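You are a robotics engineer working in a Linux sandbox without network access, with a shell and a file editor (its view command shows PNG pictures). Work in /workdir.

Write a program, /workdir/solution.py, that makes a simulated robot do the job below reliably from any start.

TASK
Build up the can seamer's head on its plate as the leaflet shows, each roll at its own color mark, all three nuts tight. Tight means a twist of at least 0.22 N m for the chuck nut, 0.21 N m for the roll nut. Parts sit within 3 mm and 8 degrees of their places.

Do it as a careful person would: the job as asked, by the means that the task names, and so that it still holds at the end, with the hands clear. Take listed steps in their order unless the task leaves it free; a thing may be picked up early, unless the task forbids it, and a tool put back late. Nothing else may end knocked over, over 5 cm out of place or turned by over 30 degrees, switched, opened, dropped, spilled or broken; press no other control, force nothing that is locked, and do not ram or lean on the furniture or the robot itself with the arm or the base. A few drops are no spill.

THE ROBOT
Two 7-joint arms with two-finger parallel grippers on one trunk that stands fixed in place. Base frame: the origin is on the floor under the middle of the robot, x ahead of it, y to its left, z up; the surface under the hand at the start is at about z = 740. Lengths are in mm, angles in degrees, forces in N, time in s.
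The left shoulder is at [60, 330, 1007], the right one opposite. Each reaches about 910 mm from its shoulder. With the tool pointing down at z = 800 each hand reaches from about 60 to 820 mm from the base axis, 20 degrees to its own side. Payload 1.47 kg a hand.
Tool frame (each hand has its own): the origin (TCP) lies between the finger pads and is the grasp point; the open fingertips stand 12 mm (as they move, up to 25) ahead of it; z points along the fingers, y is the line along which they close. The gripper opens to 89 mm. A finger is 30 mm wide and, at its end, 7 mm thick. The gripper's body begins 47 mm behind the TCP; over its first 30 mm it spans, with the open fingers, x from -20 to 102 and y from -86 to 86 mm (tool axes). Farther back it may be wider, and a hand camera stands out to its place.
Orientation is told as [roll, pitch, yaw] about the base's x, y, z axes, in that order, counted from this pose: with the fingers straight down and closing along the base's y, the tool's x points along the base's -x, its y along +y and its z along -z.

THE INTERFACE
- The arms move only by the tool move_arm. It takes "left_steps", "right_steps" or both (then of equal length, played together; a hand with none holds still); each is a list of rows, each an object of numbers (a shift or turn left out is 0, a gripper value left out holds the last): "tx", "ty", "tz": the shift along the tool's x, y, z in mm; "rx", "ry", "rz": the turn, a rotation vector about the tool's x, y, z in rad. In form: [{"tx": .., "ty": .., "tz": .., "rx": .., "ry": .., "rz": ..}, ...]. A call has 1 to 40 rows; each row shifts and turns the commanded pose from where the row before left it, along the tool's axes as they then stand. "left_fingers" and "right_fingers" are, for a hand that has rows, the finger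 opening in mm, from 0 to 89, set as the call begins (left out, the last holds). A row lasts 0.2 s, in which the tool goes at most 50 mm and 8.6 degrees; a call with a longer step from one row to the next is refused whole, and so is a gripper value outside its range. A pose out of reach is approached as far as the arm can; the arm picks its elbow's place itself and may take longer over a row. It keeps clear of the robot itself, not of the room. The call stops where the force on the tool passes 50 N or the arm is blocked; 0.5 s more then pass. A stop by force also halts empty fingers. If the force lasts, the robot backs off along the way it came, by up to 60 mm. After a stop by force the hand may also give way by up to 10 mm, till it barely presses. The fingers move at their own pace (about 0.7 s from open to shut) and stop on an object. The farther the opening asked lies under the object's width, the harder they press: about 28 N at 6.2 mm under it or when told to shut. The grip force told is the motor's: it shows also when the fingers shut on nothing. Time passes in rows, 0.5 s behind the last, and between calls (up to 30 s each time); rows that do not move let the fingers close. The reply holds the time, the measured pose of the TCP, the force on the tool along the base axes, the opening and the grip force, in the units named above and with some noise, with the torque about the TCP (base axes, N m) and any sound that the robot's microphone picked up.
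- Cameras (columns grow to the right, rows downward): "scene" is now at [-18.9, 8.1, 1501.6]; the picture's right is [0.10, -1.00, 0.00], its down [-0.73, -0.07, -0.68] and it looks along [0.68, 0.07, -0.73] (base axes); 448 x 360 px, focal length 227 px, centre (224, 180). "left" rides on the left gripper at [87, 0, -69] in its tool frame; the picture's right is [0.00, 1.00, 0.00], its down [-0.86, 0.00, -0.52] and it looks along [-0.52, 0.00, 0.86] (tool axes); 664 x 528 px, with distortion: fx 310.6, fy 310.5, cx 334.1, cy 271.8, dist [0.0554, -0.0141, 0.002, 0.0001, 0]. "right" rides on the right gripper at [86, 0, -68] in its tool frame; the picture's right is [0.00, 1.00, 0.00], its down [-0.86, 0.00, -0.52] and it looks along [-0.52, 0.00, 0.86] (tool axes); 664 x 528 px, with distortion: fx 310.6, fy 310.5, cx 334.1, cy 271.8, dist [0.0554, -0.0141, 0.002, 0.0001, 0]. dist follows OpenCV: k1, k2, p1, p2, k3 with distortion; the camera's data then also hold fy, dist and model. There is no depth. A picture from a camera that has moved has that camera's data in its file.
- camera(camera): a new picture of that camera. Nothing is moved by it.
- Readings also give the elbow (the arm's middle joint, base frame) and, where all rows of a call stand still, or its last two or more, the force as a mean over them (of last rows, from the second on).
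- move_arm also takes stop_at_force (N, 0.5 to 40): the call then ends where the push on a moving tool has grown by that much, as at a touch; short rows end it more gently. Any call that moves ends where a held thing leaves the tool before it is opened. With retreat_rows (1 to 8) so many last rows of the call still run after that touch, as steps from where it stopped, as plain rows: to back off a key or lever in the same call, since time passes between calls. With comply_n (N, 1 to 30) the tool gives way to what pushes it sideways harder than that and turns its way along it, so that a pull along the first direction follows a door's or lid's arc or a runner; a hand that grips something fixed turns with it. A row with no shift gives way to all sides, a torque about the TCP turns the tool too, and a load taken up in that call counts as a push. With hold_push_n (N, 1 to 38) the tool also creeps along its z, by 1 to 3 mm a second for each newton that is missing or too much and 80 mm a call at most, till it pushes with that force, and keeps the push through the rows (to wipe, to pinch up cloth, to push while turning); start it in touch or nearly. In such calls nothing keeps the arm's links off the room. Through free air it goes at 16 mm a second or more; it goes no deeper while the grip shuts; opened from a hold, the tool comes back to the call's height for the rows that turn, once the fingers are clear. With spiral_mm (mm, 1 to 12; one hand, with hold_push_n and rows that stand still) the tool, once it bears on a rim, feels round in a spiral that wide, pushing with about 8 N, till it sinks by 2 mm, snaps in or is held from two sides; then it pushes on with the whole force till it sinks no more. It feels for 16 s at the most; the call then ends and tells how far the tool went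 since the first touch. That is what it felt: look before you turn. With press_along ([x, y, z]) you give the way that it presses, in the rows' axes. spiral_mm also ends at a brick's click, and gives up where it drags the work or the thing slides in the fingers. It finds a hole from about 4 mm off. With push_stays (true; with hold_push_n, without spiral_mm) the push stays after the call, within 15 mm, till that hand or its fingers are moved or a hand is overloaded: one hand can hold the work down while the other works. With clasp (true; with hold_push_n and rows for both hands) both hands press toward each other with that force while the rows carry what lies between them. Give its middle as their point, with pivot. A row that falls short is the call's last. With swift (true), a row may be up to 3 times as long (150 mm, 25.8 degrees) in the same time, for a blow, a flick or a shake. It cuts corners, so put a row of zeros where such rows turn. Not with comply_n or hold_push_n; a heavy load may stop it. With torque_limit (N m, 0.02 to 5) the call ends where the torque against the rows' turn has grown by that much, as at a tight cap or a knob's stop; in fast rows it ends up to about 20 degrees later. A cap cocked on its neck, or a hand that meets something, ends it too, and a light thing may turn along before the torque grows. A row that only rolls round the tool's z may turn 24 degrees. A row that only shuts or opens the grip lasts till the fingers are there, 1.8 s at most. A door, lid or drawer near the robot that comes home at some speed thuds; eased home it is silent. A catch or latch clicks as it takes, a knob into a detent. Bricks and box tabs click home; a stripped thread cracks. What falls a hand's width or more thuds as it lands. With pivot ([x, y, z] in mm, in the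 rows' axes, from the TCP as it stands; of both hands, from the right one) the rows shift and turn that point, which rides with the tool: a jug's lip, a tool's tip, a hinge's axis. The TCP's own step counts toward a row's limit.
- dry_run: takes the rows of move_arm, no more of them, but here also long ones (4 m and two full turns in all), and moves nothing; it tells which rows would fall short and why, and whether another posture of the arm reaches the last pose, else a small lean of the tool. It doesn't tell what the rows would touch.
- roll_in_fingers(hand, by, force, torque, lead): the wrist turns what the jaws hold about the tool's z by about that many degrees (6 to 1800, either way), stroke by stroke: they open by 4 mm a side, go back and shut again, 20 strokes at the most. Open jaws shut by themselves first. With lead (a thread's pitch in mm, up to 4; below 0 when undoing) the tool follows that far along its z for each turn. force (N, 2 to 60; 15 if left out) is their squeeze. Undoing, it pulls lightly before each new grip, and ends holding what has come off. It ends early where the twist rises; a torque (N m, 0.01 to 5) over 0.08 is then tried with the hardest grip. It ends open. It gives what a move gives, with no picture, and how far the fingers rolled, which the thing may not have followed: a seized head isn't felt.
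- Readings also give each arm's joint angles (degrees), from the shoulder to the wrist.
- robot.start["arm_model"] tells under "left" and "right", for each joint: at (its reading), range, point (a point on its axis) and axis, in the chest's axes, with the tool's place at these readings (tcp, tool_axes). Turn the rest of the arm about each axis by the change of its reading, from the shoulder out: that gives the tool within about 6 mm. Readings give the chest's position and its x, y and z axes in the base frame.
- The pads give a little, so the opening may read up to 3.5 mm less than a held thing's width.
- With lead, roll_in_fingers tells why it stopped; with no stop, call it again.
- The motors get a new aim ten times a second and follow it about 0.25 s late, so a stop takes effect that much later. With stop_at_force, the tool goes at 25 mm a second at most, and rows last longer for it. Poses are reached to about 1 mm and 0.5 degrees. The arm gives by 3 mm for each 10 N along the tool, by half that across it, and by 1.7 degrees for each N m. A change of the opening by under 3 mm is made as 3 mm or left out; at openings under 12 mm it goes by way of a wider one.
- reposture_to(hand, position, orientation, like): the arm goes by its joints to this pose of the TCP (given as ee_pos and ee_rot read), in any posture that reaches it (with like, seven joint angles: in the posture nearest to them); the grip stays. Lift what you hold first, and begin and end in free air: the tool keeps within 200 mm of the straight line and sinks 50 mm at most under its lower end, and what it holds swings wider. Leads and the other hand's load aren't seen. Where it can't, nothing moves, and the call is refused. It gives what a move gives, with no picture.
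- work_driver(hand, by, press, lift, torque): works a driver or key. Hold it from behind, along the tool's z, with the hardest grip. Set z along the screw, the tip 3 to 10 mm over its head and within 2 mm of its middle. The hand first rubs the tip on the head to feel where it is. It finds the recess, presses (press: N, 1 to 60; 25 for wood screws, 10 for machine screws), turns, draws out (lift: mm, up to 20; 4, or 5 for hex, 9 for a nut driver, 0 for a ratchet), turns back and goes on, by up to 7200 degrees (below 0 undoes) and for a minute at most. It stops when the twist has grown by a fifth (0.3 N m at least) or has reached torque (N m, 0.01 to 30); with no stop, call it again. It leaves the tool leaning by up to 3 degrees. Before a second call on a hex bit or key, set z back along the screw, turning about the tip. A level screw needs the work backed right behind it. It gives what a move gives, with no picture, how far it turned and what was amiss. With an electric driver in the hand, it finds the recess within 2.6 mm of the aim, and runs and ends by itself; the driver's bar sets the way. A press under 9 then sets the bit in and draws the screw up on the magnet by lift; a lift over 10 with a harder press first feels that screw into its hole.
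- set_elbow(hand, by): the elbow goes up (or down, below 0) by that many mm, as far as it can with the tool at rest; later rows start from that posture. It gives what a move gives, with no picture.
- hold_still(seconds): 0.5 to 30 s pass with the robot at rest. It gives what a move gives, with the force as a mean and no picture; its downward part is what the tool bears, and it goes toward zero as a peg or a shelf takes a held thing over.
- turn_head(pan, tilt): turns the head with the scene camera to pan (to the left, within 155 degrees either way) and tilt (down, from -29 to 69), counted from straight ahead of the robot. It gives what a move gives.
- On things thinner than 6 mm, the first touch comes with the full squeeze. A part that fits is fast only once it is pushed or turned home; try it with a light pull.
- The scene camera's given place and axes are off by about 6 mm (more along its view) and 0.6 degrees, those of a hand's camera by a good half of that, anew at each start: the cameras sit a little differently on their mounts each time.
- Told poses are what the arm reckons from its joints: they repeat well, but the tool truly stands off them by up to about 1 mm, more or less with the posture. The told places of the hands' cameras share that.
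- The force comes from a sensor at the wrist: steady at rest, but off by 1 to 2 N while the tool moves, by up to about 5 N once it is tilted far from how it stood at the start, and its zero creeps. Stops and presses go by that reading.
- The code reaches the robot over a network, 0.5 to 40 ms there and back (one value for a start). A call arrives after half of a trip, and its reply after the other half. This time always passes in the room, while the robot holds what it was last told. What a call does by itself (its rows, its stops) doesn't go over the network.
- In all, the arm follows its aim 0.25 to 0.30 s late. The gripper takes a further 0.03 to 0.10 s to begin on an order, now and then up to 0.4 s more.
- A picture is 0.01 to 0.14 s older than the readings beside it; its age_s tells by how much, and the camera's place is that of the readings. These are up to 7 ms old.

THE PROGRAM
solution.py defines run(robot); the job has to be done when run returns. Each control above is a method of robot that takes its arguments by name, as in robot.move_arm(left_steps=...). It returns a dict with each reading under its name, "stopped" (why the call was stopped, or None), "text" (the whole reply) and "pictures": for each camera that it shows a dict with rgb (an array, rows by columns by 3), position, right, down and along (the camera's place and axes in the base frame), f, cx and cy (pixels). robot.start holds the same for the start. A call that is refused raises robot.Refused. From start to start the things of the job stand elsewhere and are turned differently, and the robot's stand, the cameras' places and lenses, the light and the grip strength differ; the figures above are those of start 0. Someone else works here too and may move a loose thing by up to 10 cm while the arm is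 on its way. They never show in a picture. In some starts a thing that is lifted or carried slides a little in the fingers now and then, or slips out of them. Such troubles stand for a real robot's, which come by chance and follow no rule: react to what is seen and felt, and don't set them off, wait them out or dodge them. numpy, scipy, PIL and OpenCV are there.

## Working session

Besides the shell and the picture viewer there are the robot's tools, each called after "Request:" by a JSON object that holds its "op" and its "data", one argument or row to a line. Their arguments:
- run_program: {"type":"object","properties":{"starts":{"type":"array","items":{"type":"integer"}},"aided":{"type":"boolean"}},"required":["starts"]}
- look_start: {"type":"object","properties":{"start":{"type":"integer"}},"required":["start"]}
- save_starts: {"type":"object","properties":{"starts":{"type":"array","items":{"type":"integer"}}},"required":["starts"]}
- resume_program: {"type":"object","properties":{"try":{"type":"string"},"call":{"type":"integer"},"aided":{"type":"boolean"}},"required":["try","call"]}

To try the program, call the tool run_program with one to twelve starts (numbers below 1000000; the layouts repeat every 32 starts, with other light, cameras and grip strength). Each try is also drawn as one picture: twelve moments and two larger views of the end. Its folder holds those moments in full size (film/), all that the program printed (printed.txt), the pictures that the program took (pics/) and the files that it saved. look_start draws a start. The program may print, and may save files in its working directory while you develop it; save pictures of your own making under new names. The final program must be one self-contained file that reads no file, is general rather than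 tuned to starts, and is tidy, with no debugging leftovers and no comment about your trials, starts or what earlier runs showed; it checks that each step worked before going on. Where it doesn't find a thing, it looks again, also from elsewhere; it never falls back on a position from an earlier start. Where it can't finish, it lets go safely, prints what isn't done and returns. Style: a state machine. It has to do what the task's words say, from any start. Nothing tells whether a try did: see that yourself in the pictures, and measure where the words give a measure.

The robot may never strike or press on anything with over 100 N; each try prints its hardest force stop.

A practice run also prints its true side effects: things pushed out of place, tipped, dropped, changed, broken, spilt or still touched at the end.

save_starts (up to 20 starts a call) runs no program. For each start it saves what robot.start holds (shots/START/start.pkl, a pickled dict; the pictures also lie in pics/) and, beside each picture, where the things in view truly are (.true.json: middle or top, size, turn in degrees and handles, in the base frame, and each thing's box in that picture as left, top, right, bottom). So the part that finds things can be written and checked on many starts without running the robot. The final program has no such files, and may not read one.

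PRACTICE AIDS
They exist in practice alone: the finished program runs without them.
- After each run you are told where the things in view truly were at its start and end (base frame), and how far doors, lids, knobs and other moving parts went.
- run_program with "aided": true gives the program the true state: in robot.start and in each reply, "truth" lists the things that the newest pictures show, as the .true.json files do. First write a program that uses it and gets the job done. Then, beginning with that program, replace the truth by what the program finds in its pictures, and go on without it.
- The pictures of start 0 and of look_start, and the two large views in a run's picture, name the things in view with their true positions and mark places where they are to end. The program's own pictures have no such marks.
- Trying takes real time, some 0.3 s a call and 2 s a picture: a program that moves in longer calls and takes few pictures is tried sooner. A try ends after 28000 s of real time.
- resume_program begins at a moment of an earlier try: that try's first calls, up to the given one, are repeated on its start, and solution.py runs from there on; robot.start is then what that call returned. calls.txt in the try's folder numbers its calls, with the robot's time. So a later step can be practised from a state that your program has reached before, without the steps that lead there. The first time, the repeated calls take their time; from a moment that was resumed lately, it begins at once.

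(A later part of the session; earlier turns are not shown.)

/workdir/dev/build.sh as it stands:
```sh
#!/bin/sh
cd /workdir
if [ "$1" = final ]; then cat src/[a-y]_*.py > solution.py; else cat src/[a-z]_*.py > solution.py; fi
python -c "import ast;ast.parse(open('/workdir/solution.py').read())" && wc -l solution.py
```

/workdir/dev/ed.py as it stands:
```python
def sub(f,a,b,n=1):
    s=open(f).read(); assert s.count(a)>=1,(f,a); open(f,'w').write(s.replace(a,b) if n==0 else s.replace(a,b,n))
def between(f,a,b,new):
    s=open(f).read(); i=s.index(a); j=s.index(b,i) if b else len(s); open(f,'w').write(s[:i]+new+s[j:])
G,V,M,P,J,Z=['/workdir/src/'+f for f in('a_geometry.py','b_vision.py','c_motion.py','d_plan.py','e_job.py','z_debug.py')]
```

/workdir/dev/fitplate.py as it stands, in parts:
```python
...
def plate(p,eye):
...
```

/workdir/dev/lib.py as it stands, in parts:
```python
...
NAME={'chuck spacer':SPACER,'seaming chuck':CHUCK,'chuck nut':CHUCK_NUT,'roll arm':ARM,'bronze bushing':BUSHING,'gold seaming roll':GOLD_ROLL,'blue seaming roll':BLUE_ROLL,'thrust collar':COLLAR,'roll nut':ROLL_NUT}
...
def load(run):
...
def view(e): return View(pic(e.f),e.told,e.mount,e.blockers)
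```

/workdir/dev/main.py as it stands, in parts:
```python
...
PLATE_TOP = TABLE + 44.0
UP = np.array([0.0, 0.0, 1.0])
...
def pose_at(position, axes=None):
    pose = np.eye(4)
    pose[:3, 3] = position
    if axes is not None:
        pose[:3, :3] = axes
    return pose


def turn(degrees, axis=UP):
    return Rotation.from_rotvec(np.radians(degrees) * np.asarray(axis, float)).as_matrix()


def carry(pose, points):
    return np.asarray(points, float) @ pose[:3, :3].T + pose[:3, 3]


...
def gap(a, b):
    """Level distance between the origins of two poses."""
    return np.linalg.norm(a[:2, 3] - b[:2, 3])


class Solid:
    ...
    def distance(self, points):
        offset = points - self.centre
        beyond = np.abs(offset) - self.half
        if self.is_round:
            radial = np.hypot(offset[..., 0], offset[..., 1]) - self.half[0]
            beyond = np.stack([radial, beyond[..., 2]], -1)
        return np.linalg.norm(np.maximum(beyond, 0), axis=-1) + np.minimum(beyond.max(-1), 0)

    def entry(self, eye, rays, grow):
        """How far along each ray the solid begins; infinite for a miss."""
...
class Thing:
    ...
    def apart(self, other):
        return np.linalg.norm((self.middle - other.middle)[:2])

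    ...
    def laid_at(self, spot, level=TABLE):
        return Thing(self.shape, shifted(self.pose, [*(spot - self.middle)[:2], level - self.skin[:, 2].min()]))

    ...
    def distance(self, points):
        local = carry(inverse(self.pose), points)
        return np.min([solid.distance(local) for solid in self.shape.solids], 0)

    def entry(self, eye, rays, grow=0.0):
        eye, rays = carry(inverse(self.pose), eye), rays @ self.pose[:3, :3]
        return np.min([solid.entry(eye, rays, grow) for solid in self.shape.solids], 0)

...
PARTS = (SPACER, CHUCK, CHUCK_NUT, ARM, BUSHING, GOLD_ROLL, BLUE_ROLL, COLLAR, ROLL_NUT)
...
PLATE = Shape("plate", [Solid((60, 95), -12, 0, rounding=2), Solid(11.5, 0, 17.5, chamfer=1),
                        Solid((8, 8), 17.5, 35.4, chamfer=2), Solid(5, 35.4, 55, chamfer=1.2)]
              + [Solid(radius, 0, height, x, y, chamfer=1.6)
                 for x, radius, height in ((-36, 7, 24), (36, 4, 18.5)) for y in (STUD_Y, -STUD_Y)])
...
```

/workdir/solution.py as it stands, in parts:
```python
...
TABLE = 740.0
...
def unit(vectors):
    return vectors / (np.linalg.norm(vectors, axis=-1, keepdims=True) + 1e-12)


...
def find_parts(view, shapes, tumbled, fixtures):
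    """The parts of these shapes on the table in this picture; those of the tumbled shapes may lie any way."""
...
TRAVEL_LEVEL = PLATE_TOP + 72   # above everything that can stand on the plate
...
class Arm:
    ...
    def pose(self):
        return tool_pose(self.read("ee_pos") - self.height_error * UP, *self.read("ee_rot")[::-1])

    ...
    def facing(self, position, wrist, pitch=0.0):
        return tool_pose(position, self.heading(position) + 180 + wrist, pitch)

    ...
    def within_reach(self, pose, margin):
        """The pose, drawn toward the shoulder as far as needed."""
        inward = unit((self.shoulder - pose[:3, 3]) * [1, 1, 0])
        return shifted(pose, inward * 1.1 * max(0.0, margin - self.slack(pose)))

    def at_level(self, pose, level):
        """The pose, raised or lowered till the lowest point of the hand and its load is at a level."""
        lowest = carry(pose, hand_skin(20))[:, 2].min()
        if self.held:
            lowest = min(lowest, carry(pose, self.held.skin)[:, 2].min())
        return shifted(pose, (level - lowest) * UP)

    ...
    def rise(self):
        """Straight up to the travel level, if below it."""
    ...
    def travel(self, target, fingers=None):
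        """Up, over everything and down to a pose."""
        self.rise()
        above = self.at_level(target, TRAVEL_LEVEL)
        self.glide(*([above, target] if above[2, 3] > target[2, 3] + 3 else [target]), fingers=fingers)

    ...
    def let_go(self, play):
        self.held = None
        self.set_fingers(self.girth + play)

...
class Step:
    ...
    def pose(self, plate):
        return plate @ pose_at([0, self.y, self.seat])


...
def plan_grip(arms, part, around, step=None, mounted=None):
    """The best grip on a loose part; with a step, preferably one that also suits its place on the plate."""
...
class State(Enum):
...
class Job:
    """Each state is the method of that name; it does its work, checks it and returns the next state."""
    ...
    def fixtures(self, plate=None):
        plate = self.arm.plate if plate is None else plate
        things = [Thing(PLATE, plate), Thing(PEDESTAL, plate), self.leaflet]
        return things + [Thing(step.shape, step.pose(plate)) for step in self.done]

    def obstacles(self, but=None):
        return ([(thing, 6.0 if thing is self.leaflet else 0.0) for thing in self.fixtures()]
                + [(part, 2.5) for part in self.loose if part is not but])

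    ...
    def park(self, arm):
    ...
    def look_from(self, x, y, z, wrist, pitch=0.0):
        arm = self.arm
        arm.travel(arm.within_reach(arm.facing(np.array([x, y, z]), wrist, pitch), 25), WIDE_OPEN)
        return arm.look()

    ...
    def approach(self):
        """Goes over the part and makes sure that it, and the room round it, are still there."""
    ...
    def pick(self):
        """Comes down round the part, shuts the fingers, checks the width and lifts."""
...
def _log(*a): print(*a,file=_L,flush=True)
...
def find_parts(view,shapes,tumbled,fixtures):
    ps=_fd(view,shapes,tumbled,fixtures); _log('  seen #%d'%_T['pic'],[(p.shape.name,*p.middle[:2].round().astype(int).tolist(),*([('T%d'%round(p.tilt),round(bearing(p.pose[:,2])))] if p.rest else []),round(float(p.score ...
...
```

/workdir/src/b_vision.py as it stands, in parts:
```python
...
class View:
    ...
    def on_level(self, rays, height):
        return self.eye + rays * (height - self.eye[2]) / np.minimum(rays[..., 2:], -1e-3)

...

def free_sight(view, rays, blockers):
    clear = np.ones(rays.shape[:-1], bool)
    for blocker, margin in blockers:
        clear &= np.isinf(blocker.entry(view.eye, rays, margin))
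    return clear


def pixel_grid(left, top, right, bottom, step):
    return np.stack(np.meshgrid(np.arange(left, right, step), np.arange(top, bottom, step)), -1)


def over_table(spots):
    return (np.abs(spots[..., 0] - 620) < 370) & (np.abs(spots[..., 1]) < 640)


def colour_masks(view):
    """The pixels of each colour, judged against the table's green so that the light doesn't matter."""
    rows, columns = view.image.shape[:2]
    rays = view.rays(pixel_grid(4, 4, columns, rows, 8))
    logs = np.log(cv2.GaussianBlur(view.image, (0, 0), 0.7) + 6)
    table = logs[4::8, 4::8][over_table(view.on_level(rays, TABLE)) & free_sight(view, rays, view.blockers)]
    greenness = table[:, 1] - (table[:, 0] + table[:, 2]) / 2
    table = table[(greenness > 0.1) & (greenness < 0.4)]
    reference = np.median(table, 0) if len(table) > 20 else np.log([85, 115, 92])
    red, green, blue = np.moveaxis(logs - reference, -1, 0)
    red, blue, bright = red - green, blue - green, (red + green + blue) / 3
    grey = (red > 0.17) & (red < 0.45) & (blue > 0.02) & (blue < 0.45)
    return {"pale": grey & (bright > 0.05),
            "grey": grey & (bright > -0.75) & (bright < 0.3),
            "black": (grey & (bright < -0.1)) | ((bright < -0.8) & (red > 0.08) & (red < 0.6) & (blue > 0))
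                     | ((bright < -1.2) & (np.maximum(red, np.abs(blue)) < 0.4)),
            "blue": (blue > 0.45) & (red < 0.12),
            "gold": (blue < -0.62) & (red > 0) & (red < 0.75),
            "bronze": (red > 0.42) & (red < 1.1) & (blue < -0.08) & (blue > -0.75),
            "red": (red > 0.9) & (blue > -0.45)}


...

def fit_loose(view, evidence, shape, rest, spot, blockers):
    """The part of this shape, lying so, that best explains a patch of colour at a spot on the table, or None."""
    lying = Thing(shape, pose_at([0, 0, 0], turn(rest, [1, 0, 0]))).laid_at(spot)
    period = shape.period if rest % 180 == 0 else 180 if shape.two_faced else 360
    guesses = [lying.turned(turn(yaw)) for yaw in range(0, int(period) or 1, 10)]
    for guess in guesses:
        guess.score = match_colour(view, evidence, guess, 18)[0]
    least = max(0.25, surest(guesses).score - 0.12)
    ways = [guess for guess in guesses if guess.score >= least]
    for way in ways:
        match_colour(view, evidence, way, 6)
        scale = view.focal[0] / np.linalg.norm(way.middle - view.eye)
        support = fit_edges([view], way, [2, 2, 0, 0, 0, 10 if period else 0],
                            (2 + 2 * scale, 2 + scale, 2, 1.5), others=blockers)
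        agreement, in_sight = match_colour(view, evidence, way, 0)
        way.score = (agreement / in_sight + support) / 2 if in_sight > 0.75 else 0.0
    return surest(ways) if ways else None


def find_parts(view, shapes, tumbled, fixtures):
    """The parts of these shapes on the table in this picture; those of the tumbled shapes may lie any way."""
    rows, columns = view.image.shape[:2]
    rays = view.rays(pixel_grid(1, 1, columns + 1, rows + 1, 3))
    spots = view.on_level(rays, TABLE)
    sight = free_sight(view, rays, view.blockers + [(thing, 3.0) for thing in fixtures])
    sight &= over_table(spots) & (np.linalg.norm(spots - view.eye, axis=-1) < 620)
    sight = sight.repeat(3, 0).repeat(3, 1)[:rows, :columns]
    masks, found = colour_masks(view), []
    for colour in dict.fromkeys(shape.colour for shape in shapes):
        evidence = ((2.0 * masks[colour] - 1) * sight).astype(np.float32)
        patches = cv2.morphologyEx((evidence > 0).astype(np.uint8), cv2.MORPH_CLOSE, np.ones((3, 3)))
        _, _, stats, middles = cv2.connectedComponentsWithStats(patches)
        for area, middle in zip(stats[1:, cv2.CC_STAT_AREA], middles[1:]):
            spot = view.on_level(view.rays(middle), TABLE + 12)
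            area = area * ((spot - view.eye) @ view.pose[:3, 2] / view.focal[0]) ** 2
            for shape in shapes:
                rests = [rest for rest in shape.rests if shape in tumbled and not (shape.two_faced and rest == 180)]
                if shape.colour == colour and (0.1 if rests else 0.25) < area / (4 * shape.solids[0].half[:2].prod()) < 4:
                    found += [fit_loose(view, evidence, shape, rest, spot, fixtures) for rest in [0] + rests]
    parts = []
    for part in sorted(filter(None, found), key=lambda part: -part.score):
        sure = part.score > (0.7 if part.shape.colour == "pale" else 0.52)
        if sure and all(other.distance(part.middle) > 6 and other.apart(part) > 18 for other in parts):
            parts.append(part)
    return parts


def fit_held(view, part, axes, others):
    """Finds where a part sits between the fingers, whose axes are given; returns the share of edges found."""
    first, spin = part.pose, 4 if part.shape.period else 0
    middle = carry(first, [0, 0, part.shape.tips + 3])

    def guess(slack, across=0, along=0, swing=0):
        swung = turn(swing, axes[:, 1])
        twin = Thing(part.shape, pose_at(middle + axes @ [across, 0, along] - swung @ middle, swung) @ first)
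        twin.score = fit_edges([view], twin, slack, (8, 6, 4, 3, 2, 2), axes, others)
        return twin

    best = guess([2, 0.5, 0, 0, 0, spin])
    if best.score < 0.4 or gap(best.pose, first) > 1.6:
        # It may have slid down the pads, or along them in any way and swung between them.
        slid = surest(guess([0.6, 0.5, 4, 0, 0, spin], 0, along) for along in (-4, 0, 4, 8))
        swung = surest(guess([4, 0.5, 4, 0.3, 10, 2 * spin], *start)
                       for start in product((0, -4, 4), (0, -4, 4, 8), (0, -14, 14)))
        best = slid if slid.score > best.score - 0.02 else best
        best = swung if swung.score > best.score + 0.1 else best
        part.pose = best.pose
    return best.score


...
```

View /workdir/pics/a.png

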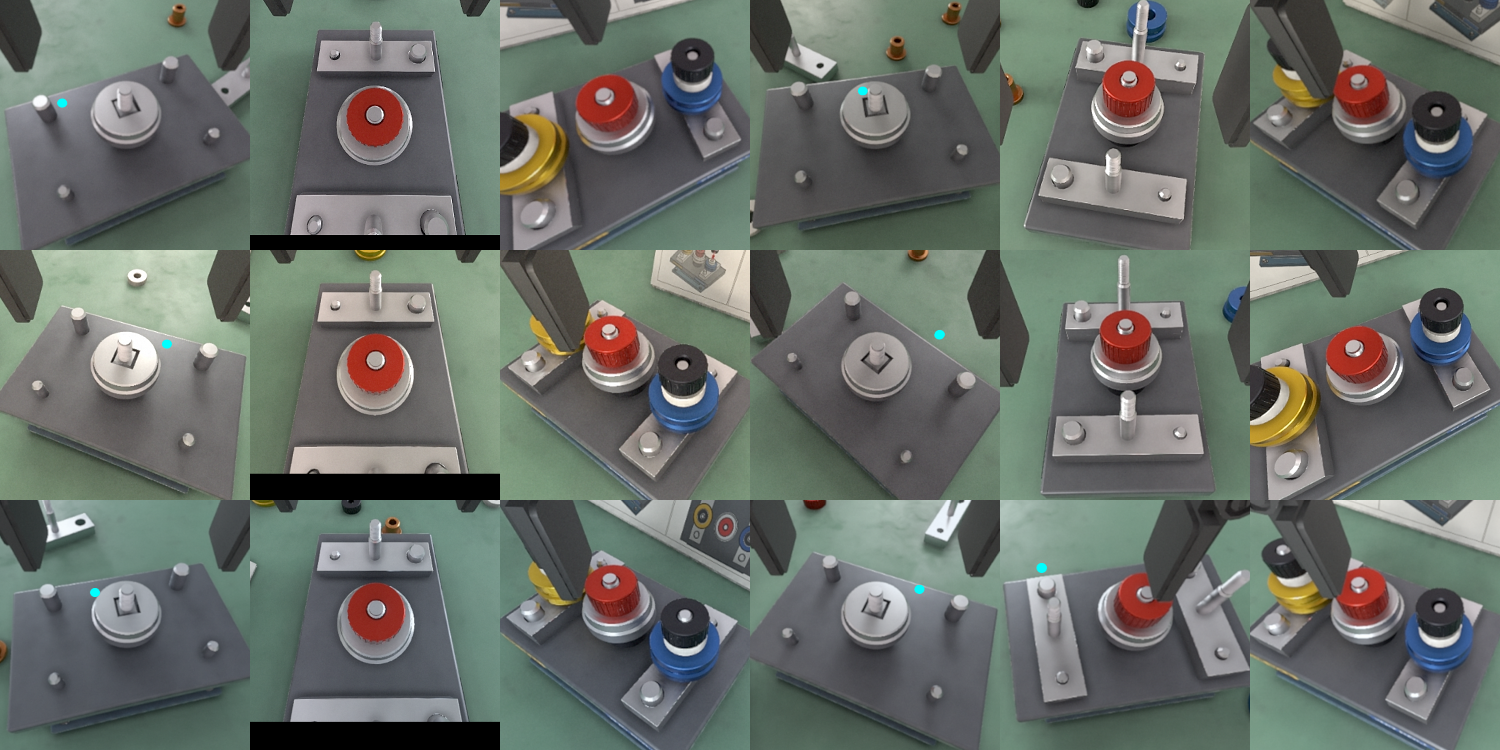

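```bash
cd /workdir; cat > dev/platedata.py <<'E'

# ---- practice only: drop parts over the plate and photograph them
import random as _rn
_R=_rn.Random()
_choose=Job.choose
def _ch(self):
    if not hasattr(self,'stage'): self.stage={60:1,10:3,-40:5,110:9,-90:7}.get(int(round(self.arm.plate[1,3]/10)*10),5)
    if len(self.done)<self.stage: return _choose(self)
    for step in self.todo[:5]:
        try:
            parts=[p for p in self.loose if p.shape is step.shape and abs(p.pose[2,3]-TABLE)<3]
            if not parts: continue
            self.grip=min((plan_grip(self.arms,p,self.obstacles(p)) for p in parts),key=lambda g:g.cost)
            if self.grip.arm is None or self.approach() is not State.PICK: continue
            self.pick(); arm=self.arm; goal=step.pose(arm.plate)[:3,3]; way=unit((arm.pose[:3,3]-goal)*[1,1,0]); spot=goal+way*_R.uniform(8,60)
            arm.travel(arm.within_reach(arm.at_level(arm.facing(spot,np.clip(arm.winding,-120,120),_R.uniform(-8,8)),TRAVEL_LEVEL),5))
            arm.let_go(20); self.robot.hold_still(seconds=2)
            for w in (-120,0,120):
                v=self.look_from(*arm.plate[:2,3],960,w); find_parts(v,[],set(),self.fixtures())
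            T=[t for t in _T['truth'] if t['name'].split()[-1]==step.shape.name.split()[-1]]
            _log('DROP',len(self.done),step.shape.name,[(np.round(np.array(t['centre'])-arm.plate[:3,3]).tolist(),t['tilt']) for t in T if abs(t['centre'][0]-arm.plate[0,3])<75 and abs(t['centre'][1]-arm.plate[1,3])<110])
        except (Dropped,Hindered) as e: print(e); self.arm.held=None; self.arm.rise(); self.park(self.arm)
    self.todo=[]
    return State.FINISH
Job.choose=_ch
E
dev/build.sh; cat dev/platedata.py >> solution.py
```

```text
1539 solution.py
```

Request:
{"op": "run_program", "data": {
  "starts": [66,67,64,71,69,68,73,70],
  "aided": true
}}

```text
start 66: the program ran to its end; ended at 362 s after 135 calls; force stops 0; side effects: head chuck nut on the floor; picture: runs/018_start66/film.png
truly, at the start (base frame, mm): chuck spacer middle [514.0, -2.0, 749.0], turned 65.0 degrees; seaming chuck middle [442.0, 144.0, 748.0], turned 143.0 degrees; roll arm middle [708.0, 204.0, 770.0], turned -81.0 degrees; bronze bushing middle [608.0, 211.0, 751.0], turned -74.0 degrees; gold seaming roll middle [648.0, -78.0, 748.0], turned -165.0 degrees; thrust collar middle [639.0, 347.0, 744.0], turned -134.0 degrees; roll arm middle [751.0, -12.0, 770.0], turned 114.0 degrees; bronze bushing middle [729.0, 106.0, 751.0], turned 40.0 degrees; blue seaming roll middle [791.0, 314.0, 748.0], turned -85.0 degrees; thrust collar middle [593.0, -152.0, 744.0], turned 22.0 degrees; chuck nut middle [668.0, -205.0, 748.0], turned 162.0 degrees; roll nut middle [677.0, 267.0, 747.0], turned -83.0 degrees; roll nut middle [582.0, -366.0, 747.0], turned -75.0 degrees
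truly, at the end (base frame, mm): chuck spacer middle [640.0, 60.0, 793.0], turned 68.0 degrees; seaming chuck middle [594.0, 78.0, 792.0], turned 151.0 degrees; roll arm middle [688.0, 193.0, 770.0], turned -122.0 degrees; bronze bushing middle [618.0, 134.0, 795.0], turned -79.0 degrees; gold seaming roll middle [648.0, -78.0, 748.0], turned -165.0 degrees; roll arm middle [663.0, 37.0, 814.0], turned 145.0 degrees; bronze bushing middle [729.0, 106.0, 751.0], turned 40.0 degrees; blue seaming roll middle [791.0, 314.0, 748.0], turned -85.0 degrees; thrust collar middle [593.0, -152.0, 744.0], turned 22.0 degrees; roll nut middle [582.0, -366.0, 747.0], turned -75.0 degrees
The head is built up and its three nuts are tight.
calls 135 t 361.6

start 67: the program ran to its end; ended at 369 s after 131 calls; force stops 0; side effects: none; picture: runs/018_start67/film.png
truly, at the start (base frame, mm): chuck spacer middle [743.0, 48.0, 749.0], turned 142.0 degrees; seaming chuck middle [459.0, 17.0, 748.0], turned 94.0 degrees; roll arm middle [575.0, 231.0, 770.0], turned -107.0 degrees; bronze bushing middle [519.0, 60.0, 751.0], turned 95.0 degrees; gold seaming roll middle [732.0, -132.0, 748.0], turned -113.0 degrees; thrust collar middle [573.0, 320.0, 744.0], turned -41.0 degrees; roll arm middle [586.0, -306.0, 770.0], turned 88.0 degrees; bronze bushing middle [497.0, -69.0, 751.0], turned 40.0 degrees; blue seaming roll middle [689.0, 230.0, 748.0], turned 100.0 degrees; thrust collar middle [347.0, -158.0, 744.0], turned -81.0 degrees; chuck nut middle [495.0, -147.0, 748.0], turned 47.0 degrees; roll nut middle [545.0, 455.0, 747.0], turned -63.0 degrees; roll nut middle [578.0, -219.0, 747.0], turned -175.0 degrees
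truly, at the end (base frame, mm): chuck spacer middle [640.0, 60.0, 793.0], turned 146.0 degrees; seaming chuck middle [437.0, 87.0, 749.0], turned 92.0 degrees; roll arm middle [643.0, 204.0, 791.0], turned 171.0 degrees; bronze bushing middle [628.0, 121.0, 795.0], turned 127.0 degrees; gold seaming roll middle [732.0, -132.0, 748.0], turned -113.0 degrees; roll arm middle [700.0, -97.0, 755.0], turned -85.0 degrees; bronze bushing middle [497.0, -69.0, 751.0], turned 40.0 degrees; blue seaming roll middle [689.0, 230.0, 748.0], turned 99.0 degrees; thrust collar middle [347.0, -158.0, 744.0], turned -81.0 degrees; chuck nut middle [463.0, -231.0, 748.0], turned 50.0 degrees; roll nut middle [578.0, -219.0, 747.0], turned -175.0 degrees
the fingers missed the chuck nut
The head is built up and its three nuts are tight.
calls 131 t 369.4

start 64: the program ran to its end; ended at 575 s after 177 calls; force stops 0; side effects: none; picture: runs/018_start64/film.png
truly, at the start (base frame, mm): chuck spacer middle [524.0, -104.0, 749.0], turned 45.0 degrees; seaming chuck middle [564.0, -362.0, 748.0], turned 4.0 degrees; roll arm middle [429.0, 36.0, 770.0], turned -98.0 degrees; bronze bushing middle [636.0, 250.0, 751.0], turned -24.0 degrees; gold seaming roll middle [630.0, -192.0, 748.0], turned -147.0 degrees; thrust collar middle [441.0, 159.0, 744.0], turned 124.0 degrees; roll arm middle [750.0, -83.0, 770.0], turned -55.0 degrees; bronze bushing middle [545.0, -272.0, 751.0], turned -47.0 degrees; blue seaming roll middle [721.0, 134.0, 748.0], turned 19.0 degrees; thrust collar middle [675.0, -362.0, 744.0], turned -97.0 degrees; chuck nut middle [459.0, -159.0, 748.0], turned -26.0 degrees; roll nut middle [639.0, 373.0, 747.0], turned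 -62.0 degrees; roll nut middle [699.0, -190.0, 747.0], turned -44.0 degrees
truly, at the end (base frame, mm): seaming chuck middle [640.0, 10.0, 811.0], turned -1.0 degrees; roll arm middle [479.0, 51.0, 770.0], turned -113.0 degrees; gold seaming roll middle [632.0, 89.0, 792.0], turned 150.0 degrees; roll arm middle [716.0, -160.0, 770.0], turned -142.0 degrees; bronze bushing middle [541.0, -256.0, 751.0], turned -22.0 degrees; blue seaming roll middle [721.0, 134.0, 748.0], turned 19.0 degrees; thrust collar middle [675.0, -362.0, 744.0], turned -97.0 degrees; chuck nut middle [640.0, 10.0, 828.0], turned -21.0 degrees; roll nut middle [686.0, -211.0, 747.0], turned -67.0 degrees
the roll arm slipped out
the bushing slipped out
The head is built up and its three nuts are tight.
calls 177 t 575.3

start 71: the program ran to its end; ended at 572 s after 177 calls; force stops 0; side effects: none; picture: runs/018_start71/film.png
truly, at the start (base frame, mm): chuck spacer middle [386.0, 255.0, 749.0], turned 115.0 degrees; seaming chuck middle [435.0, -224.0, 748.0], turned 36.0 degrees; roll arm middle [513.0, 226.0, 770.0], turned -55.0 degrees; bronze bushing middle [748.0, 126.0, 751.0], turned 47.0 degrees; gold seaming roll middle [649.0, -177.0, 748.0], turned -137.0 degrees; thrust collar middle [673.0, 176.0, 744.0], turned 165.0 degrees; roll arm middle [446.0, 123.0, 770.0], turned -110.0 degrees; bronze bushing middle [546.0, -340.0, 751.0], turned -145.0 degrees; blue seaming roll middle [773.0, 195.0, 748.0], turned 81.0 degrees; thrust collar middle [465.0, -36.0, 744.0], turned -180.0 degrees; chuck nut middle [559.0, -277.0, 748.0], turned 44.0 degrees; roll nut middle [617.0, 294.0, 747.0], turned -53.0 degrees; roll nut middle [646.0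, -310.0, 747.0], turned 51.0 degrees
truly, at the end (base frame, mm): chuck spacer middle [640.0, 10.0, 793.0], turned 96.0 degrees; seaming chuck middle [640.0, 10.0, 811.0], turned 90.0 degrees; roll arm middle [641.0, -35.0, 822.0], turned -73.0 degrees; bronze bushing middle [748.0, 126.0, 751.0], turned 47.0 degrees; gold seaming roll middle [645.0, 64.0, 792.0], turned -93.0 degrees; thrust collar middle [673.0, 176.0, 744.0], turned 165.0 degrees; roll arm middle [747.0, 185.0, 770.0], turned -150.0 degrees; bronze bushing middle [610.0, 39.0, 795.0], turned -46.0 degrees; blue seaming roll middle [786.0, 201.0, 748.0], turned 75.0 degrees; chuck nut middle [640.0, 10.0, 828.0], turned 49.0 degrees; roll nut middle [617.0, 294.0, 747.0], turned -53.0 degrees; roll nut middle [646.0, -310.0, 747.0], turned 51.0 degrees
The head is built up and its three nuts are tight.
calls 177 t 572.3

start 69: the program ran to its end; ended at 676 s after 213 calls; force stops 0; side effects: head collar b on the floor; picture: runs/018_start69/film.png
truly, at the start (base frame, mm): chuck spacer middle [532.0, 94.0, 749.0], turned -161.0 degrees; seaming chuck middle [387.0, -282.0, 748.0], turned -152.0 degrees; roll arm middle [726.0, 107.0, 770.0], turned 18.0 degrees; bronze bushing middle [457.0, 105.0, 751.0], turned -1.0 degrees; gold seaming roll middle [643.0, -280.0, 748.0], turned -117.0 degrees; thrust collar middle [685.0, -155.0, 744.0], turned 15.0 degrees; roll arm middle [505.0, -115.0, 770.0], turned -41.0 degrees; bronze bushing middle [511.0, 10.0, 751.0], turned -141.0 degrees; blue seaming roll middle [639.0, 132.0, 748.0], turned 101.0 degrees; thrust collar middle [563.0, -315.0, 744.0], turned 11.0 degrees; chuck nut middle [480.0, -221.0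, 748.0], turned 175.0 degrees; roll nut middle [562.0, 167.0, 747.0], turned 155.0 degrees; roll nut middle [595.0, -430.0, 747.0], turned 62.0 degrees
truly, at the end (base frame, mm): seaming chuck middle [640.0, -40.0, 811.0], turned -91.0 degrees; roll arm middle [640.0, -99.0, 814.0], turned -90.0 degrees; bronze bushing middle [650.0, 47.0, 751.0], turned -94.0 degrees; gold seaming roll middle [632.0, -7.0, 818.0], turned 64.0 degrees; thrust collar middle [685.0, -155.0, 744.0], turned 15.0 degrees; roll arm middle [640.0, 18.0, 814.0], turned -90.0 degrees; bronze bushing middle [542.0, 181.0, 751.0], turned -31.0 degrees; blue seaming roll middle [601.0, -58.0, 807.0], turned 73.0 degrees; thrust collar middle [-335.0, 319.0, 4.0], turned 108.0 degrees; chuck nut middle [640.0, -40.0, 828.0], turned 167.0 degrees; roll nut middle [564.0, 166.0, 747.0], turned 155.0 degrees; roll nut middle [595.0, -430.0, 747.0], turned 62.0 degrees
The head is built up and its three nuts are tight.
calls 213 t 675.7

start 68: the program ran to its end; ended at 727 s after 241 calls; force stops 0; side effects: head nut b on the floor; picture: runs/018_start68/film.png
truly, at the start (base frame, mm): chuck spacer middle [517.0, 341.0, 749.0], turned -91.0 degrees; seaming chuck middle [557.0, -55.0, 748.0], turned 152.0 degrees; roll arm middle [612.0, 270.0, 770.0], turned -164.0 degrees; bronze bushing middle [482.0, 253.0, 751.0], turned 4.0 degrees; gold seaming roll middle [640.0, -86.0, 748.0], turned -59.0 degrees; thrust collar middle [825.0, 420.0, 744.0], turned 44.0 degrees; roll arm middle [682.0, -231.0, 770.0], turned 118.0 degrees; bronze bushing middle [659.0, -158.0, 751.0], turned -43.0 degrees; blue seaming roll middle [706.0, 323.0, 748.0], turned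 54.0 degrees; thrust collar middle [396.0, 14.0, 744.0], turned -168.0 degrees; chuck nut middle [452.0, -109.0, 748.0], turned 95.0 degrees; roll nut middle [505.0, 453.0, 747.0], turned 59.0 degrees; roll nut middle [558.0, -198.0, 747.0], turned 158.0 degrees
truly, at the end (base frame, mm): seaming chuck middle [640.0, 110.0, 811.0], turned -179.0 degrees; roll arm middle [640.0, 168.0, 814.0], turned -90.0 degrees; bronze bushing middle [640.0, 168.0, 809.0], turned 15.0 degrees; gold seaming roll middle [640.0, 169.0, 811.0], turned -89.0 degrees; roll arm middle [640.0, 52.0, 814.0], turned -90.0 degrees; bronze bushing middle [640.0, 52.0, 809.0], turned 7.0 degrees; blue seaming roll middle [641.0, 52.0, 811.0], turned -6.0 degrees; thrust collar middle [494.0, -2.0, 744.0], turned -173.0 degrees; chuck nut middle [640.0, 110.0, 828.0], turned 88.0 degrees; roll nut middle [585.0, 226.0, 747.0], turned 104.0 degrees; roll nut middle [-509.0, -1794.0, 14.0], turned 36.0 degrees
the fingers missed the thrust collar
The head is built up and its three nuts are tight.
calls 241 t 726.7

start 73: the program ran to its end; ended at 828 s after 287 calls; force stops 0; side effects: none; picture: runs/018_start73/film.png
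truly, at the start (base frame, mm): chuck spacer middle [692.0, 383.0, 749.0], turned 28.0 degrees; seaming chuck middle [732.0, -83.0, 748.0], turned 150.0 degrees; roll arm middle [526.0, 272.0, 770.0], turned 64.0 degrees; bronze bushing middle [455.0, 27.0, 751.0], turned -94.0 degrees; gold seaming roll middle [771.0, -194.0, 748.0], turned 39.0 degrees; thrust collar middle [546.0, 449.0, 744.0], turned -156.0 degrees; roll arm middle [649.0, -67.0, 770.0], turned -21.0 degrees; bronze bushing middle [778.0, 33.0, 751.0], turned -148.0 degrees; blue seaming roll middle [780.0, 237.0, 748.0], turned 80.0 degrees; thrust collar middle [567.0, -120.0, 744.0], turned -75.0 degrees; chuck nut middle [559.0, -213.0, 748.0], turned -99.0 degrees; roll nut middle [623.0, 388.0, 747.0], turned 79.0 degrees; roll nut middle [684.0, -272.0, 747.0], turned 18.0 degrees
truly, at the end (base frame, mm): seaming chuck middle [640.0, 110.0, 811.0], turned 180.0 degrees; roll arm middle [640.0, 168.0, 814.0], turned -90.0 degrees; bronze bushing middle [639.0, 168.0, 809.0], turned -53.0 degrees; gold seaming roll middle [640.0, 168.0, 811.0], turned 48.0 degrees; thrust collar middle [508.0, 84.0, 744.0], turned -24.0 degrees; roll arm middle [640.0, 52.0, 814.0], turned -90.0 degrees; bronze bushing middle [640.0, 53.0, 809.0], turned -131.0 degrees; blue seaming roll middle [640.0, 53.0, 811.0], turned 119.0 degrees; thrust collar middle [532.0, 72.0, 744.0], turned 28.0 degrees; chuck nut middle [640.0, 110.0, 828.0], turned -96.0 degrees; roll nut middle [817.0, -35.0, 754.0], turned -62.0 degrees
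The head is built up and its three nuts are tight.
calls 287 t 827.9

start 70: the program ran to its end; ended at 844 s after 288 calls; force stops 0; side effects: head roll a on the floor; picture: runs/018_start70/film.png
truly, at the start (base frame, mm): chuck spacer middle [514.0, 60.0, 749.0], turned -144.0 degrees; seaming chuck middle [523.0, -64.0, 748.0], turned 68.0 degrees; roll arm middle [743.0, 126.0, 770.0], turned 27.0 degrees; bronze bushing middle [795.0, -133.0, 751.0], turned 54.0 degrees; gold seaming roll middle [770.0, -251.0, 748.0], turned 96.0 degrees; thrust collar middle [752.0, 252.0, 744.0], turned -167.0 degrees; roll arm middle [722.0, -518.0, 770.0], turned -30.0 degrees; bronze bushing middle [610.0, -462.0, 751.0], turned 68.0 degrees; blue seaming roll middle [843.0, 166.0, 748.0], turned 121.0 degrees; thrust collar middle [642.0, -281.0, 744.0], turned 32.0 degrees; chuck nut middle [564.0, -328.0, 748.0], turned 102.0 degrees; roll nut middle [622.0, 117.0, 747.0], turned -104.0 degrees; roll nut middle [755.0, -393.0, 747.0], turned -68.0 degrees
truly, at the end (base frame, mm): chuck spacer middle [690.0, -90.0, 793.0], turned 175.0 degrees; seaming chuck middle [690.0, -90.0, 811.0], turned 89.0 degrees; roll arm middle [690.0, -148.0, 814.0], turned -90.0 degrees; bronze bushing middle [690.0, -148.0, 809.0], turned 45.0 degrees; thrust collar middle [638.0, -64.0, 796.0], turned 167.0 degrees; roll arm middle [690.0, -32.0, 814.0], turned -90.0 degrees; bronze bushing middle [690.0, -33.0, 809.0], turned 128.0 degrees; blue seaming roll middle [500.0, 49.0, 748.0], turned 108.0 degrees; thrust collar middle [636.0, -65.0, 788.0], turned 140.0 degrees; chuck nut middle [690.0, -90.0, 828.0], turned 104.0 degrees; roll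 nut middle [740.0, 0.0, 754.0], turned 96.0 degrees; roll nut middle [755.0, -393.0, 747.0], turned -68.0 degrees
PICK: the chuck spacer slipped out
PICK: the roll arm slipped out
The head is built up and its three nuts are tight.
calls 288 t 844.3
```

```bash
cd /workdir; for s in 66 67 64 71 69 68 73 70; do echo "= $s"; grep -h '^DROP' runs/018_start$s/debug.txt | cut -c1-170; done; grep -h -B1 'slipped' runs/01[2-8]*/debug.txt | grep -E '^    #' | grep -o -E ' (rise|glide|feel_to|set_fingers|press_down)[a-z<_]* [lr] \{[^}]*\} \[[^]]*\]|stopped in row [0-9]+' | paste - - | sed 's/_steps//'
```

```text
= 66
DROP 1 seaming chuck [([-46.0, 18.0, 8.0], 0)]
DROP 1 chuck nut [([-16.0, -42.0, 17.0], 90)]
DROP 1 roll arm []
DROP 1 roll arm [([23.0, -23.0, 30.0], 0)]
DROP 1 bushing [([-22.0, 74.0, 11.0], 0)]
= 67
DROP 1 seaming chuck []
DROP 1 roll arm []
DROP 1 roll arm []
DROP 1 bushing [([-12.0, 61.0, 11.0], 0)]
= 64
DROP 3 roll arm []
DROP 3 bushing []
DROP 3 gold roll [([-8.0, 79.0, 8.0], 180)]
= 71
DROP 3 roll arm []
DROP 3 roll arm [([1.0, -44.0, 38.0], 9)]
DROP 3 bushing [([-30.0, 29.0, 11.0], 104)]
DROP 3 gold roll [([5.0, 54.0, 8.0], 0)]
= 69
DROP 5 bushing [([11.0, 88.0, -33.0], 103)]
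DROP 5 bushing [([11.0, 86.0, -33.0], 103), ([-41.0, -16.0, 11.0], 104)]
DROP 5 gold roll [([-7.0, 32.0, 34.0], 114)]
DROP 5 blue roll [([-7.0, 34.0, 34.0], 114), ([-38.0, -17.0, 23.0], 53)]
DROP 5 thrust collar []
= 68
DROP 9 roll nut [([-1.0, 1.0, 44.0], 0)]
DROP 9 roll nut [([-0.0, -0.0, 44.0], 0)]
= 73
DROP 9 thrust collar []
DROP 9 thrust collar []
DROP 9 roll nut [([-0.0, 0.0, 44.0], 0)]
DROP 9 roll nut [([0.0, -0.0, 44.0], 0)]
= 70
DROP 7 gold roll []
DROP 7 blue roll []
DROP 7 thrust collar [([-55.0, 26.0, 4.0], 0)]
DROP 7 thrust collar [([-52.0, 26.0, 12.0], 0), ([-54.0, 25.0, 4.0], 0)]
DROP 7 roll nut [([-0.0, 0.0, 44.0], 0), ([50.0, 90.0, -30.0], 90)]
 rise<pick l {'left': 9} [485.5, 347.2, 856.8]	stopped in row 6
 rise<pick r {'right': 9} [667.3, -204.8, 848.0]	stopped in row 6
 glide<set_down l {'left': 8} [462.0, -61.4, 845.5]	stopped in row 8
 rise<pick l {'left': 9} [676.7, 266.5, 860.5]	stopped in row 6
 rise<pick r {'right': 9} [580.0, -364.8, 845.4]	stopped in row 5
 rise<pick l {'left': 9} [525.7, 271.3, 880.3]	stopped in row 7
 rise<pick l {'left': 9} [478.6, -32.5, 886.0]	stopped in row 9
 rise<pick l {'left': 9} [721.0, 135.0, 864.8]	stopped in row 6
 rise<pick l {'left': 9} [440.0, 158.7, 881.4]	stopped in row 9
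 rise<pick r {'right': 9} [586.8, -266.2, 861.3]	stopped in row 6
 rise<pick r {'right': 9} [674.1, -163.5, 887.0]	stopped in row 9
 rise<pick r {'right': 9} [581.0, -365.2, 846.6]	stopped in row 6
 glide<travel l {'left': 15} [624.8, 325.1, 885.0]	stopped in row 8
 glide<travel l {'left': 12} [615.8, 142.4, 887.3]	stopped in row 9
 glide<travel l {'left': 11} [633.9, 261.4, 884.5]	stopped in row 6
 glide<travel l {'left': 14} [595.7, 333.4, 886.7]	stopped in row 4
 glide<travel r {'right': 16} [440.5, -149.8, 879.4]	stopped in row 16
 rise<pick l {'left': 9} [582.4, 219.3, 863.5]	stopped in row 6
 rise<pick r {'right': 9} [544.2, -272.1, 882.7]	stopped in row 8
 rise<pick r {'right': 9} [514.6, 59.7, 882.9]	stopped in row 8
 rise<pick l {'left': 9} [743.8, 125.7, 891.3]	stopped in row 7
```

```bash
cd /workdir/dev; export OMP_NUM_THREADS=1 OPENBLAS_NUM_THREADS=1; python - <<'E'
from ed import *
between(V,'def free_sight(','def pixel_grid(','''def free_sight(view, rays, blockers, reach=np.inf):
    """Which rays meet no blocker within that many times their length."""
    clear = np.ones(rays.shape[:-1], bool)
    for blocker, margin in blockers:
        clear &= blocker.entry(view.eye, rays, margin) >= reach
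    return clear


''')
sub(V,'''def colour_masks(view):
    """The pixels of each colour, judged against the table's green so that the light doesn't matter."""''','''def colour_masks(view, ground=None):
    """The pixels of each colour, judged against the table's green so that the light doesn't matter.

    On a grey ground, given by its pixels, pale and black are judged against that.
    """''')
sub(V,'''    return {"pale": grey & (bright > 0.05),''','''    bright, lighter, darker = (bright, 0.05, -0.1) if ground is None else (bright - np.median(bright[ground]), 0.3, -0.35)
    return {"pale": grey & (bright > lighter),''')
sub(V,'(grey & (bright < -0.1))','(grey & (bright < darker))')
sub(V,'''def fit_loose(view, evidence, shape, rest, spot, blockers):
    """The part of this shape, lying so, that best explains a patch of colour at a spot on the table, or None."""
    lying = Thing(shape, pose_at([0, 0, 0], turn(rest, [1, 0, 0]))).laid_at(spot)
''','''def fit_loose(view, evidence, shape, rest, spot, blockers):
    """The part of this shape, lying so, that best explains a patch of colour over a spot, or None."""
    lying = Thing(shape, pose_at([0, 0, 0], turn(rest, [1, 0, 0]))).laid_at(spot, spot[2])
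''')
between(V,'def find_parts(','def fit_held(','''def match_parts(view, shapes, tumbled, fixtures, plate=None):
    """Ways to explain the patches of colour on the table, or else on the plate, by parts of these shapes."""
    rows, columns = view.image.shape[:2]
    level, rays = PLATE_TOP if plate else TABLE, view.rays(pixel_grid(1, 1, columns + 1, rows + 1, 3))
    spots = view.on_level(rays, level + 4)
    sight = free_sight(view, spots - view.eye, view.blockers + [(thing, 3.0) for thing in fixtures], 1)
    sight &= plate.distance(spots) < 45 if plate else over_table(spots) & (np.linalg.norm(spots - view.eye, axis=-1) < 620)
    ground = sight & (plate.distance(spots) < 4.1) if plate else sight
    if not shapes or ground.sum() < 100:
        return []
    sight, ground = (mask.repeat(3, 0).repeat(3, 1)[:rows, :columns] for mask in (sight, ground))
    masks, found = colour_masks(view, ground if plate else None), []
    for colour in dict.fromkeys(shape.colour for shape in shapes):
        evidence = ((2.0 * masks[colour] - 1) * sight).astype(np.float32)
        patches = cv2.morphologyEx((evidence > 0).astype(np.uint8), cv2.MORPH_CLOSE, np.ones((3, 3)))
        _, _, stats, middles = cv2.connectedComponentsWithStats(patches)
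        for area, middle in zip(stats[1:, cv2.CC_STAT_AREA], middles[1:]):
            spot = view.on_level(view.rays(middle), level + 12)
            area = area * ((spot - view.eye) @ view.pose[:3, 2] / view.focal[0]) ** 2
            for shape in shapes:
                rests = [rest for rest in shape.rests if shape in tumbled and not (shape.two_faced and rest == 180)]
                if shape.colour == colour and (0.1 if rests else 0.25) < area / (4 * shape.solids[0].half[:2].prod()) < 4:
                    found += [fit_loose(view, evidence, shape, rest, spot - 12 * UP, fixtures) for rest in [0] + rests]
    return [part for part in found if part and (not plate or PLATE_TOP + 1 > part.middle[2] - plate.distance(part.middle)
                                                > PLATE_TOP - 1)]


def find_parts(view, shapes, tumbled, fixtures):
    """The loose parts of these shapes in this picture; tumbled ones may lie any way, and on the plate too."""
    plate = next(thing for thing in fixtures if thing.shape is PLATE)
    found = match_parts(view, shapes, tumbled, fixtures)
    found += match_parts(view, [shape for shape in shapes if shape in tumbled], tumbled, fixtures, plate)
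    parts = []
    for part in sorted(found, key=lambda part: -part.score):
        sure = part.score > (0.7 if part.shape.colour == "pale" else 0.52)
        if sure and all(other.distance(part.middle) > 6 and other.apart(part) > 18 for other in parts):
            parts.append(part)
    return parts


''')
sub(V,'''    return [part for part in found if part and (not plate or PLATE_TOP + 1 > part.middle[2] - plate.distance(part.middle)
                                                > PLATE_TOP - 1)]
''','''    return [part for part in found if part and (not plate or plate.distance(np.r_[part.middle[:2], level]) < 0.1)]
''')
E
cat > t30.py <<'E'
from lib import *
from multiprocessing import Pool
def one(run):
    R,F=load(run); out=[]
    for e in [e for e in F if e.kind=='parts' and len(e.others)>3 and abs(e.told[2,3]-1029)<12 and gap(e.told,e.others[0].pose)<130]:
        P=e.others[0].pose[:3,3]; v=view(e); mounted=e.others[3:]
        tr=[t for t in e.reply['truth'] if t['name'] in NAME and t['centre'][2]>785 and t['centre'][2]<850 and not any(o.shape is NAME[t['name']] and np.linalg.norm(o.pose[:2,3]-t['centre'][:2])<4 for o in mounted)]
        t0=time.time(); ps=[p for p in find_parts(v,PARTS,set(PARTS),e.others) if p.middle[2]>784]
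        s='%s #%d %.0fs '%(run,e.n,time.time()-t0); used=[]
        for t in tr:
            m=[p for p in ps if np.linalg.norm(carry(p.pose,[0,0,p.shape.height/2])[:2]-t['centre'][:2])<15]; used+=m
            s+=' | %s T%d: '%(t['name'][-9:],t['tilt'])+('-' if not m else '%s T%d %.2f'%('ok' if m[0].shape is NAME[t['name']] else m[0].shape.name,m[0].rest,m[0].score))
        s+=''.join(' GHOST %s %s T%d %.2f'%(p.shape.name,(p.middle-P).round(),p.rest,p.score) for p in ps if p not in used)
        out.append(s)
    return out
if __name__=='__main__':
    with Pool(2) as p:
        for o in p.map(one,sys.argv[1:],1): print('\n'.join(o))
E
python t30.py 018_start{66,67,64,71,69,68,73,70} | cut -c1-230
```

```text
018_start66 #13 15s 
018_start66 #32 13s 
018_start66 #68 12s  | ing chuck T0: ok T0 0.81
018_start66 #70 13s  | ing chuck T0: ok T0 0.84
018_start66 #72 11s  | ing chuck T0: ok T0 0.79
018_start66 #84 12s  | ing chuck T0: ok T0 0.84 | chuck nut T90: ok T90 0.82
018_start66 #86 9s  | ing chuck T0: ok T0 0.78 | chuck nut T90: ok T90 0.88
018_start66 #88 11s  | ing chuck T0: ok T0 0.81 | chuck nut T90: ok T90 0.84
018_start66 #100 11s  | ing chuck T0: ok T0 0.80 | chuck nut T90: ok T90 0.83
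018_start66 #102 12s  | ing chuck T0: ok T0 0.83 | chuck nut T90: ok T90 0.88
018_start66 #104 10s  | ing chuck T0: ok T0 0.79 | chuck nut T90: ok T90 0.80
018_start66 #115 10s  | ing chuck T0: ok T0 0.79 | roll arm T0: ok T0 0.87
018_start66 #117 10s  | ing chuck T0: ok T0 0.82 | roll arm T0: ok T0 0.86
018_start66 #119 9s  | ing chuck T0: ok T0 0.79 | roll arm T0: ok T0 0.87
018_start66 #130 10s  | ing chuck T0: ok T0 0.79 | e bushing T0: ok T104 0.60 | roll arm T0: ok T0 0.87
018_start66 #132 10s  | ing chuck T0: ok T0 0.83 | e bushing T0: ok T0 0.76 | roll arm T0: ok T0 0.86
018_start66 #134 9s  | ing chuck T0: ok T0 0.80 | e bushing T0: ok T0 0.79 | roll arm T0: ok T0 0.87
018_start67 #13 9s 
018_start67 #32 11s 
018_start67 #68 5s 
018_start67 #70 8s 
018_start67 #72 7s 
018_start67 #93 6s  | roll arm T29: -
018_start67 #95 9s  | roll arm T29: -
018_start67 #97 10s  | roll arm T29: -
018_start67 #109 11s  | roll arm T29: -
018_start67 #111 11s  | roll arm T29: -
018_start67 #113 7s  | roll arm T29: -
018_start67 #125 7s  | roll arm T29: - | e bushing T0: ok T0 0.74
018_start67 #127 9s  | roll arm T29: - | e bushing T0: ok T0 0.79
018_start67 #129 10s  | roll arm T29: - | e bushing T0: ok T0 0.79
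018_start64 #12 6s 
018_start64 #32 6s 
018_start64 #133 3s 
018_start64 #135 5s 
018_start64 #137 6s 
018_start64 #149 5s 
018_start64 #151 4s 
018_start64 #153 6s 
018_start64 #172 4s  | ming roll T180: ok T0 0.77
018_start64 #174 7s  | ming roll T180: ok T0 0.72
018_start64 #176 6s  | ming roll T180: ok T0 0.73
018_start71 #13 6s 
018_start71 #32 8s 
018_start71 #120 5s 
018_start71 #122 3s 
018_start71 #124 5s 
018_start71 #136 5s  | roll arm T9: ok T0 0.77
018_start71 #138 5s  | roll arm T9: ok T0 0.72
018_start71 #140 3s  | roll arm T9: -
018_start71 #152 6s  | roll arm T9: ok T0 0.76 | e bushing T104: -
018_start71 #154 4s  | roll arm T9: ok T0 0.72 | e bushing T104: ok T104 0.75
018_start71 #156 7s  | roll arm T9: - | e bushing T104: ok T104 0.71
018_start71 #172 7s  | roll arm T9: ok T0 0.75 | ming roll T0: - | e bushing T104: -
018_start71 #174 4s  | roll arm T9: ok T0 0.72 | ming roll T0: ok T0 0.76 | e bushing T104: ok T104 0.73
018_start71 #176 8s  | roll arm T9: - | ming roll T0: ok T0 0.77 | e bushing T104: ok T104 0.73
018_start69 #12 10s 
018_start69 #31 14s 
018_start69 #144 3s 
018_start69 #146 5s 
018_start69 #148 2s 
018_start69 #160 3s  | e bushing T104: ok T104 0.78
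018_start69 #162 3s  | e bushing T104: -
018_start69 #164 3s  | e bushing T104: ok T104 0.73
018_start69 #175 3s  | ming roll T114: - | e bushing T104: ok T104 0.81
018_start69 #177 3s  | ming roll T114: - | e bushing T104: -
018_start69 #179 3s  | ming roll T114: - | e bushing T104: ok T104 0.72
018_start69 #191 3s  | ming roll T114: - | ming roll T53: -
018_start69 #193 4s  | ming roll T114: - | ming roll T53: ok T90 0.59
018_start69 #195 2s  | ming roll T114: - | ming roll T53: -
018_start69 #208 3s  | ming roll T114: - | ming roll T53: -
018_start69 #210 3s  | ming roll T114: - | ming roll T53: -
018_start69 #212 1s  | ming roll T114: - | ming roll T53: -
018_start68 #12 10s 
018_start68 #31 9s 
018_start68 #220 2s 
018_start68 #222 3s 
018_start68 #224 3s 
018_start68 #238 2s 
018_start73 #12 9s 
018_start73 #32 8s 
018_start73 #237 2s 
018_start73 #251 2s 
018_start73 #253 4s 
018_start73 #255 4s 
018_start73 #266 2s 
018_start73 #268 4s 
018_start73 #270 4s 
018_start73 #284 3s 
018_start70 #12 8s 
018_start70 #33 8s 
018_start70 #220 2s 
018_start70 #222 2s 
018_start70 #224 1s 
018_start70 #238 4s 
018_start70 #252 3s  | st collar T0: ok T0 0.92
018_start70 #254 2s  | st collar T0: ok T0 0.89
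018_start70 #256 1s  | st collar T0: ok T0 0.89
018_start70 #270 3s  | st collar T0: - | st collar T0: -
018_start70 #285 3s  | st collar T0: - | st collar T0: -
```

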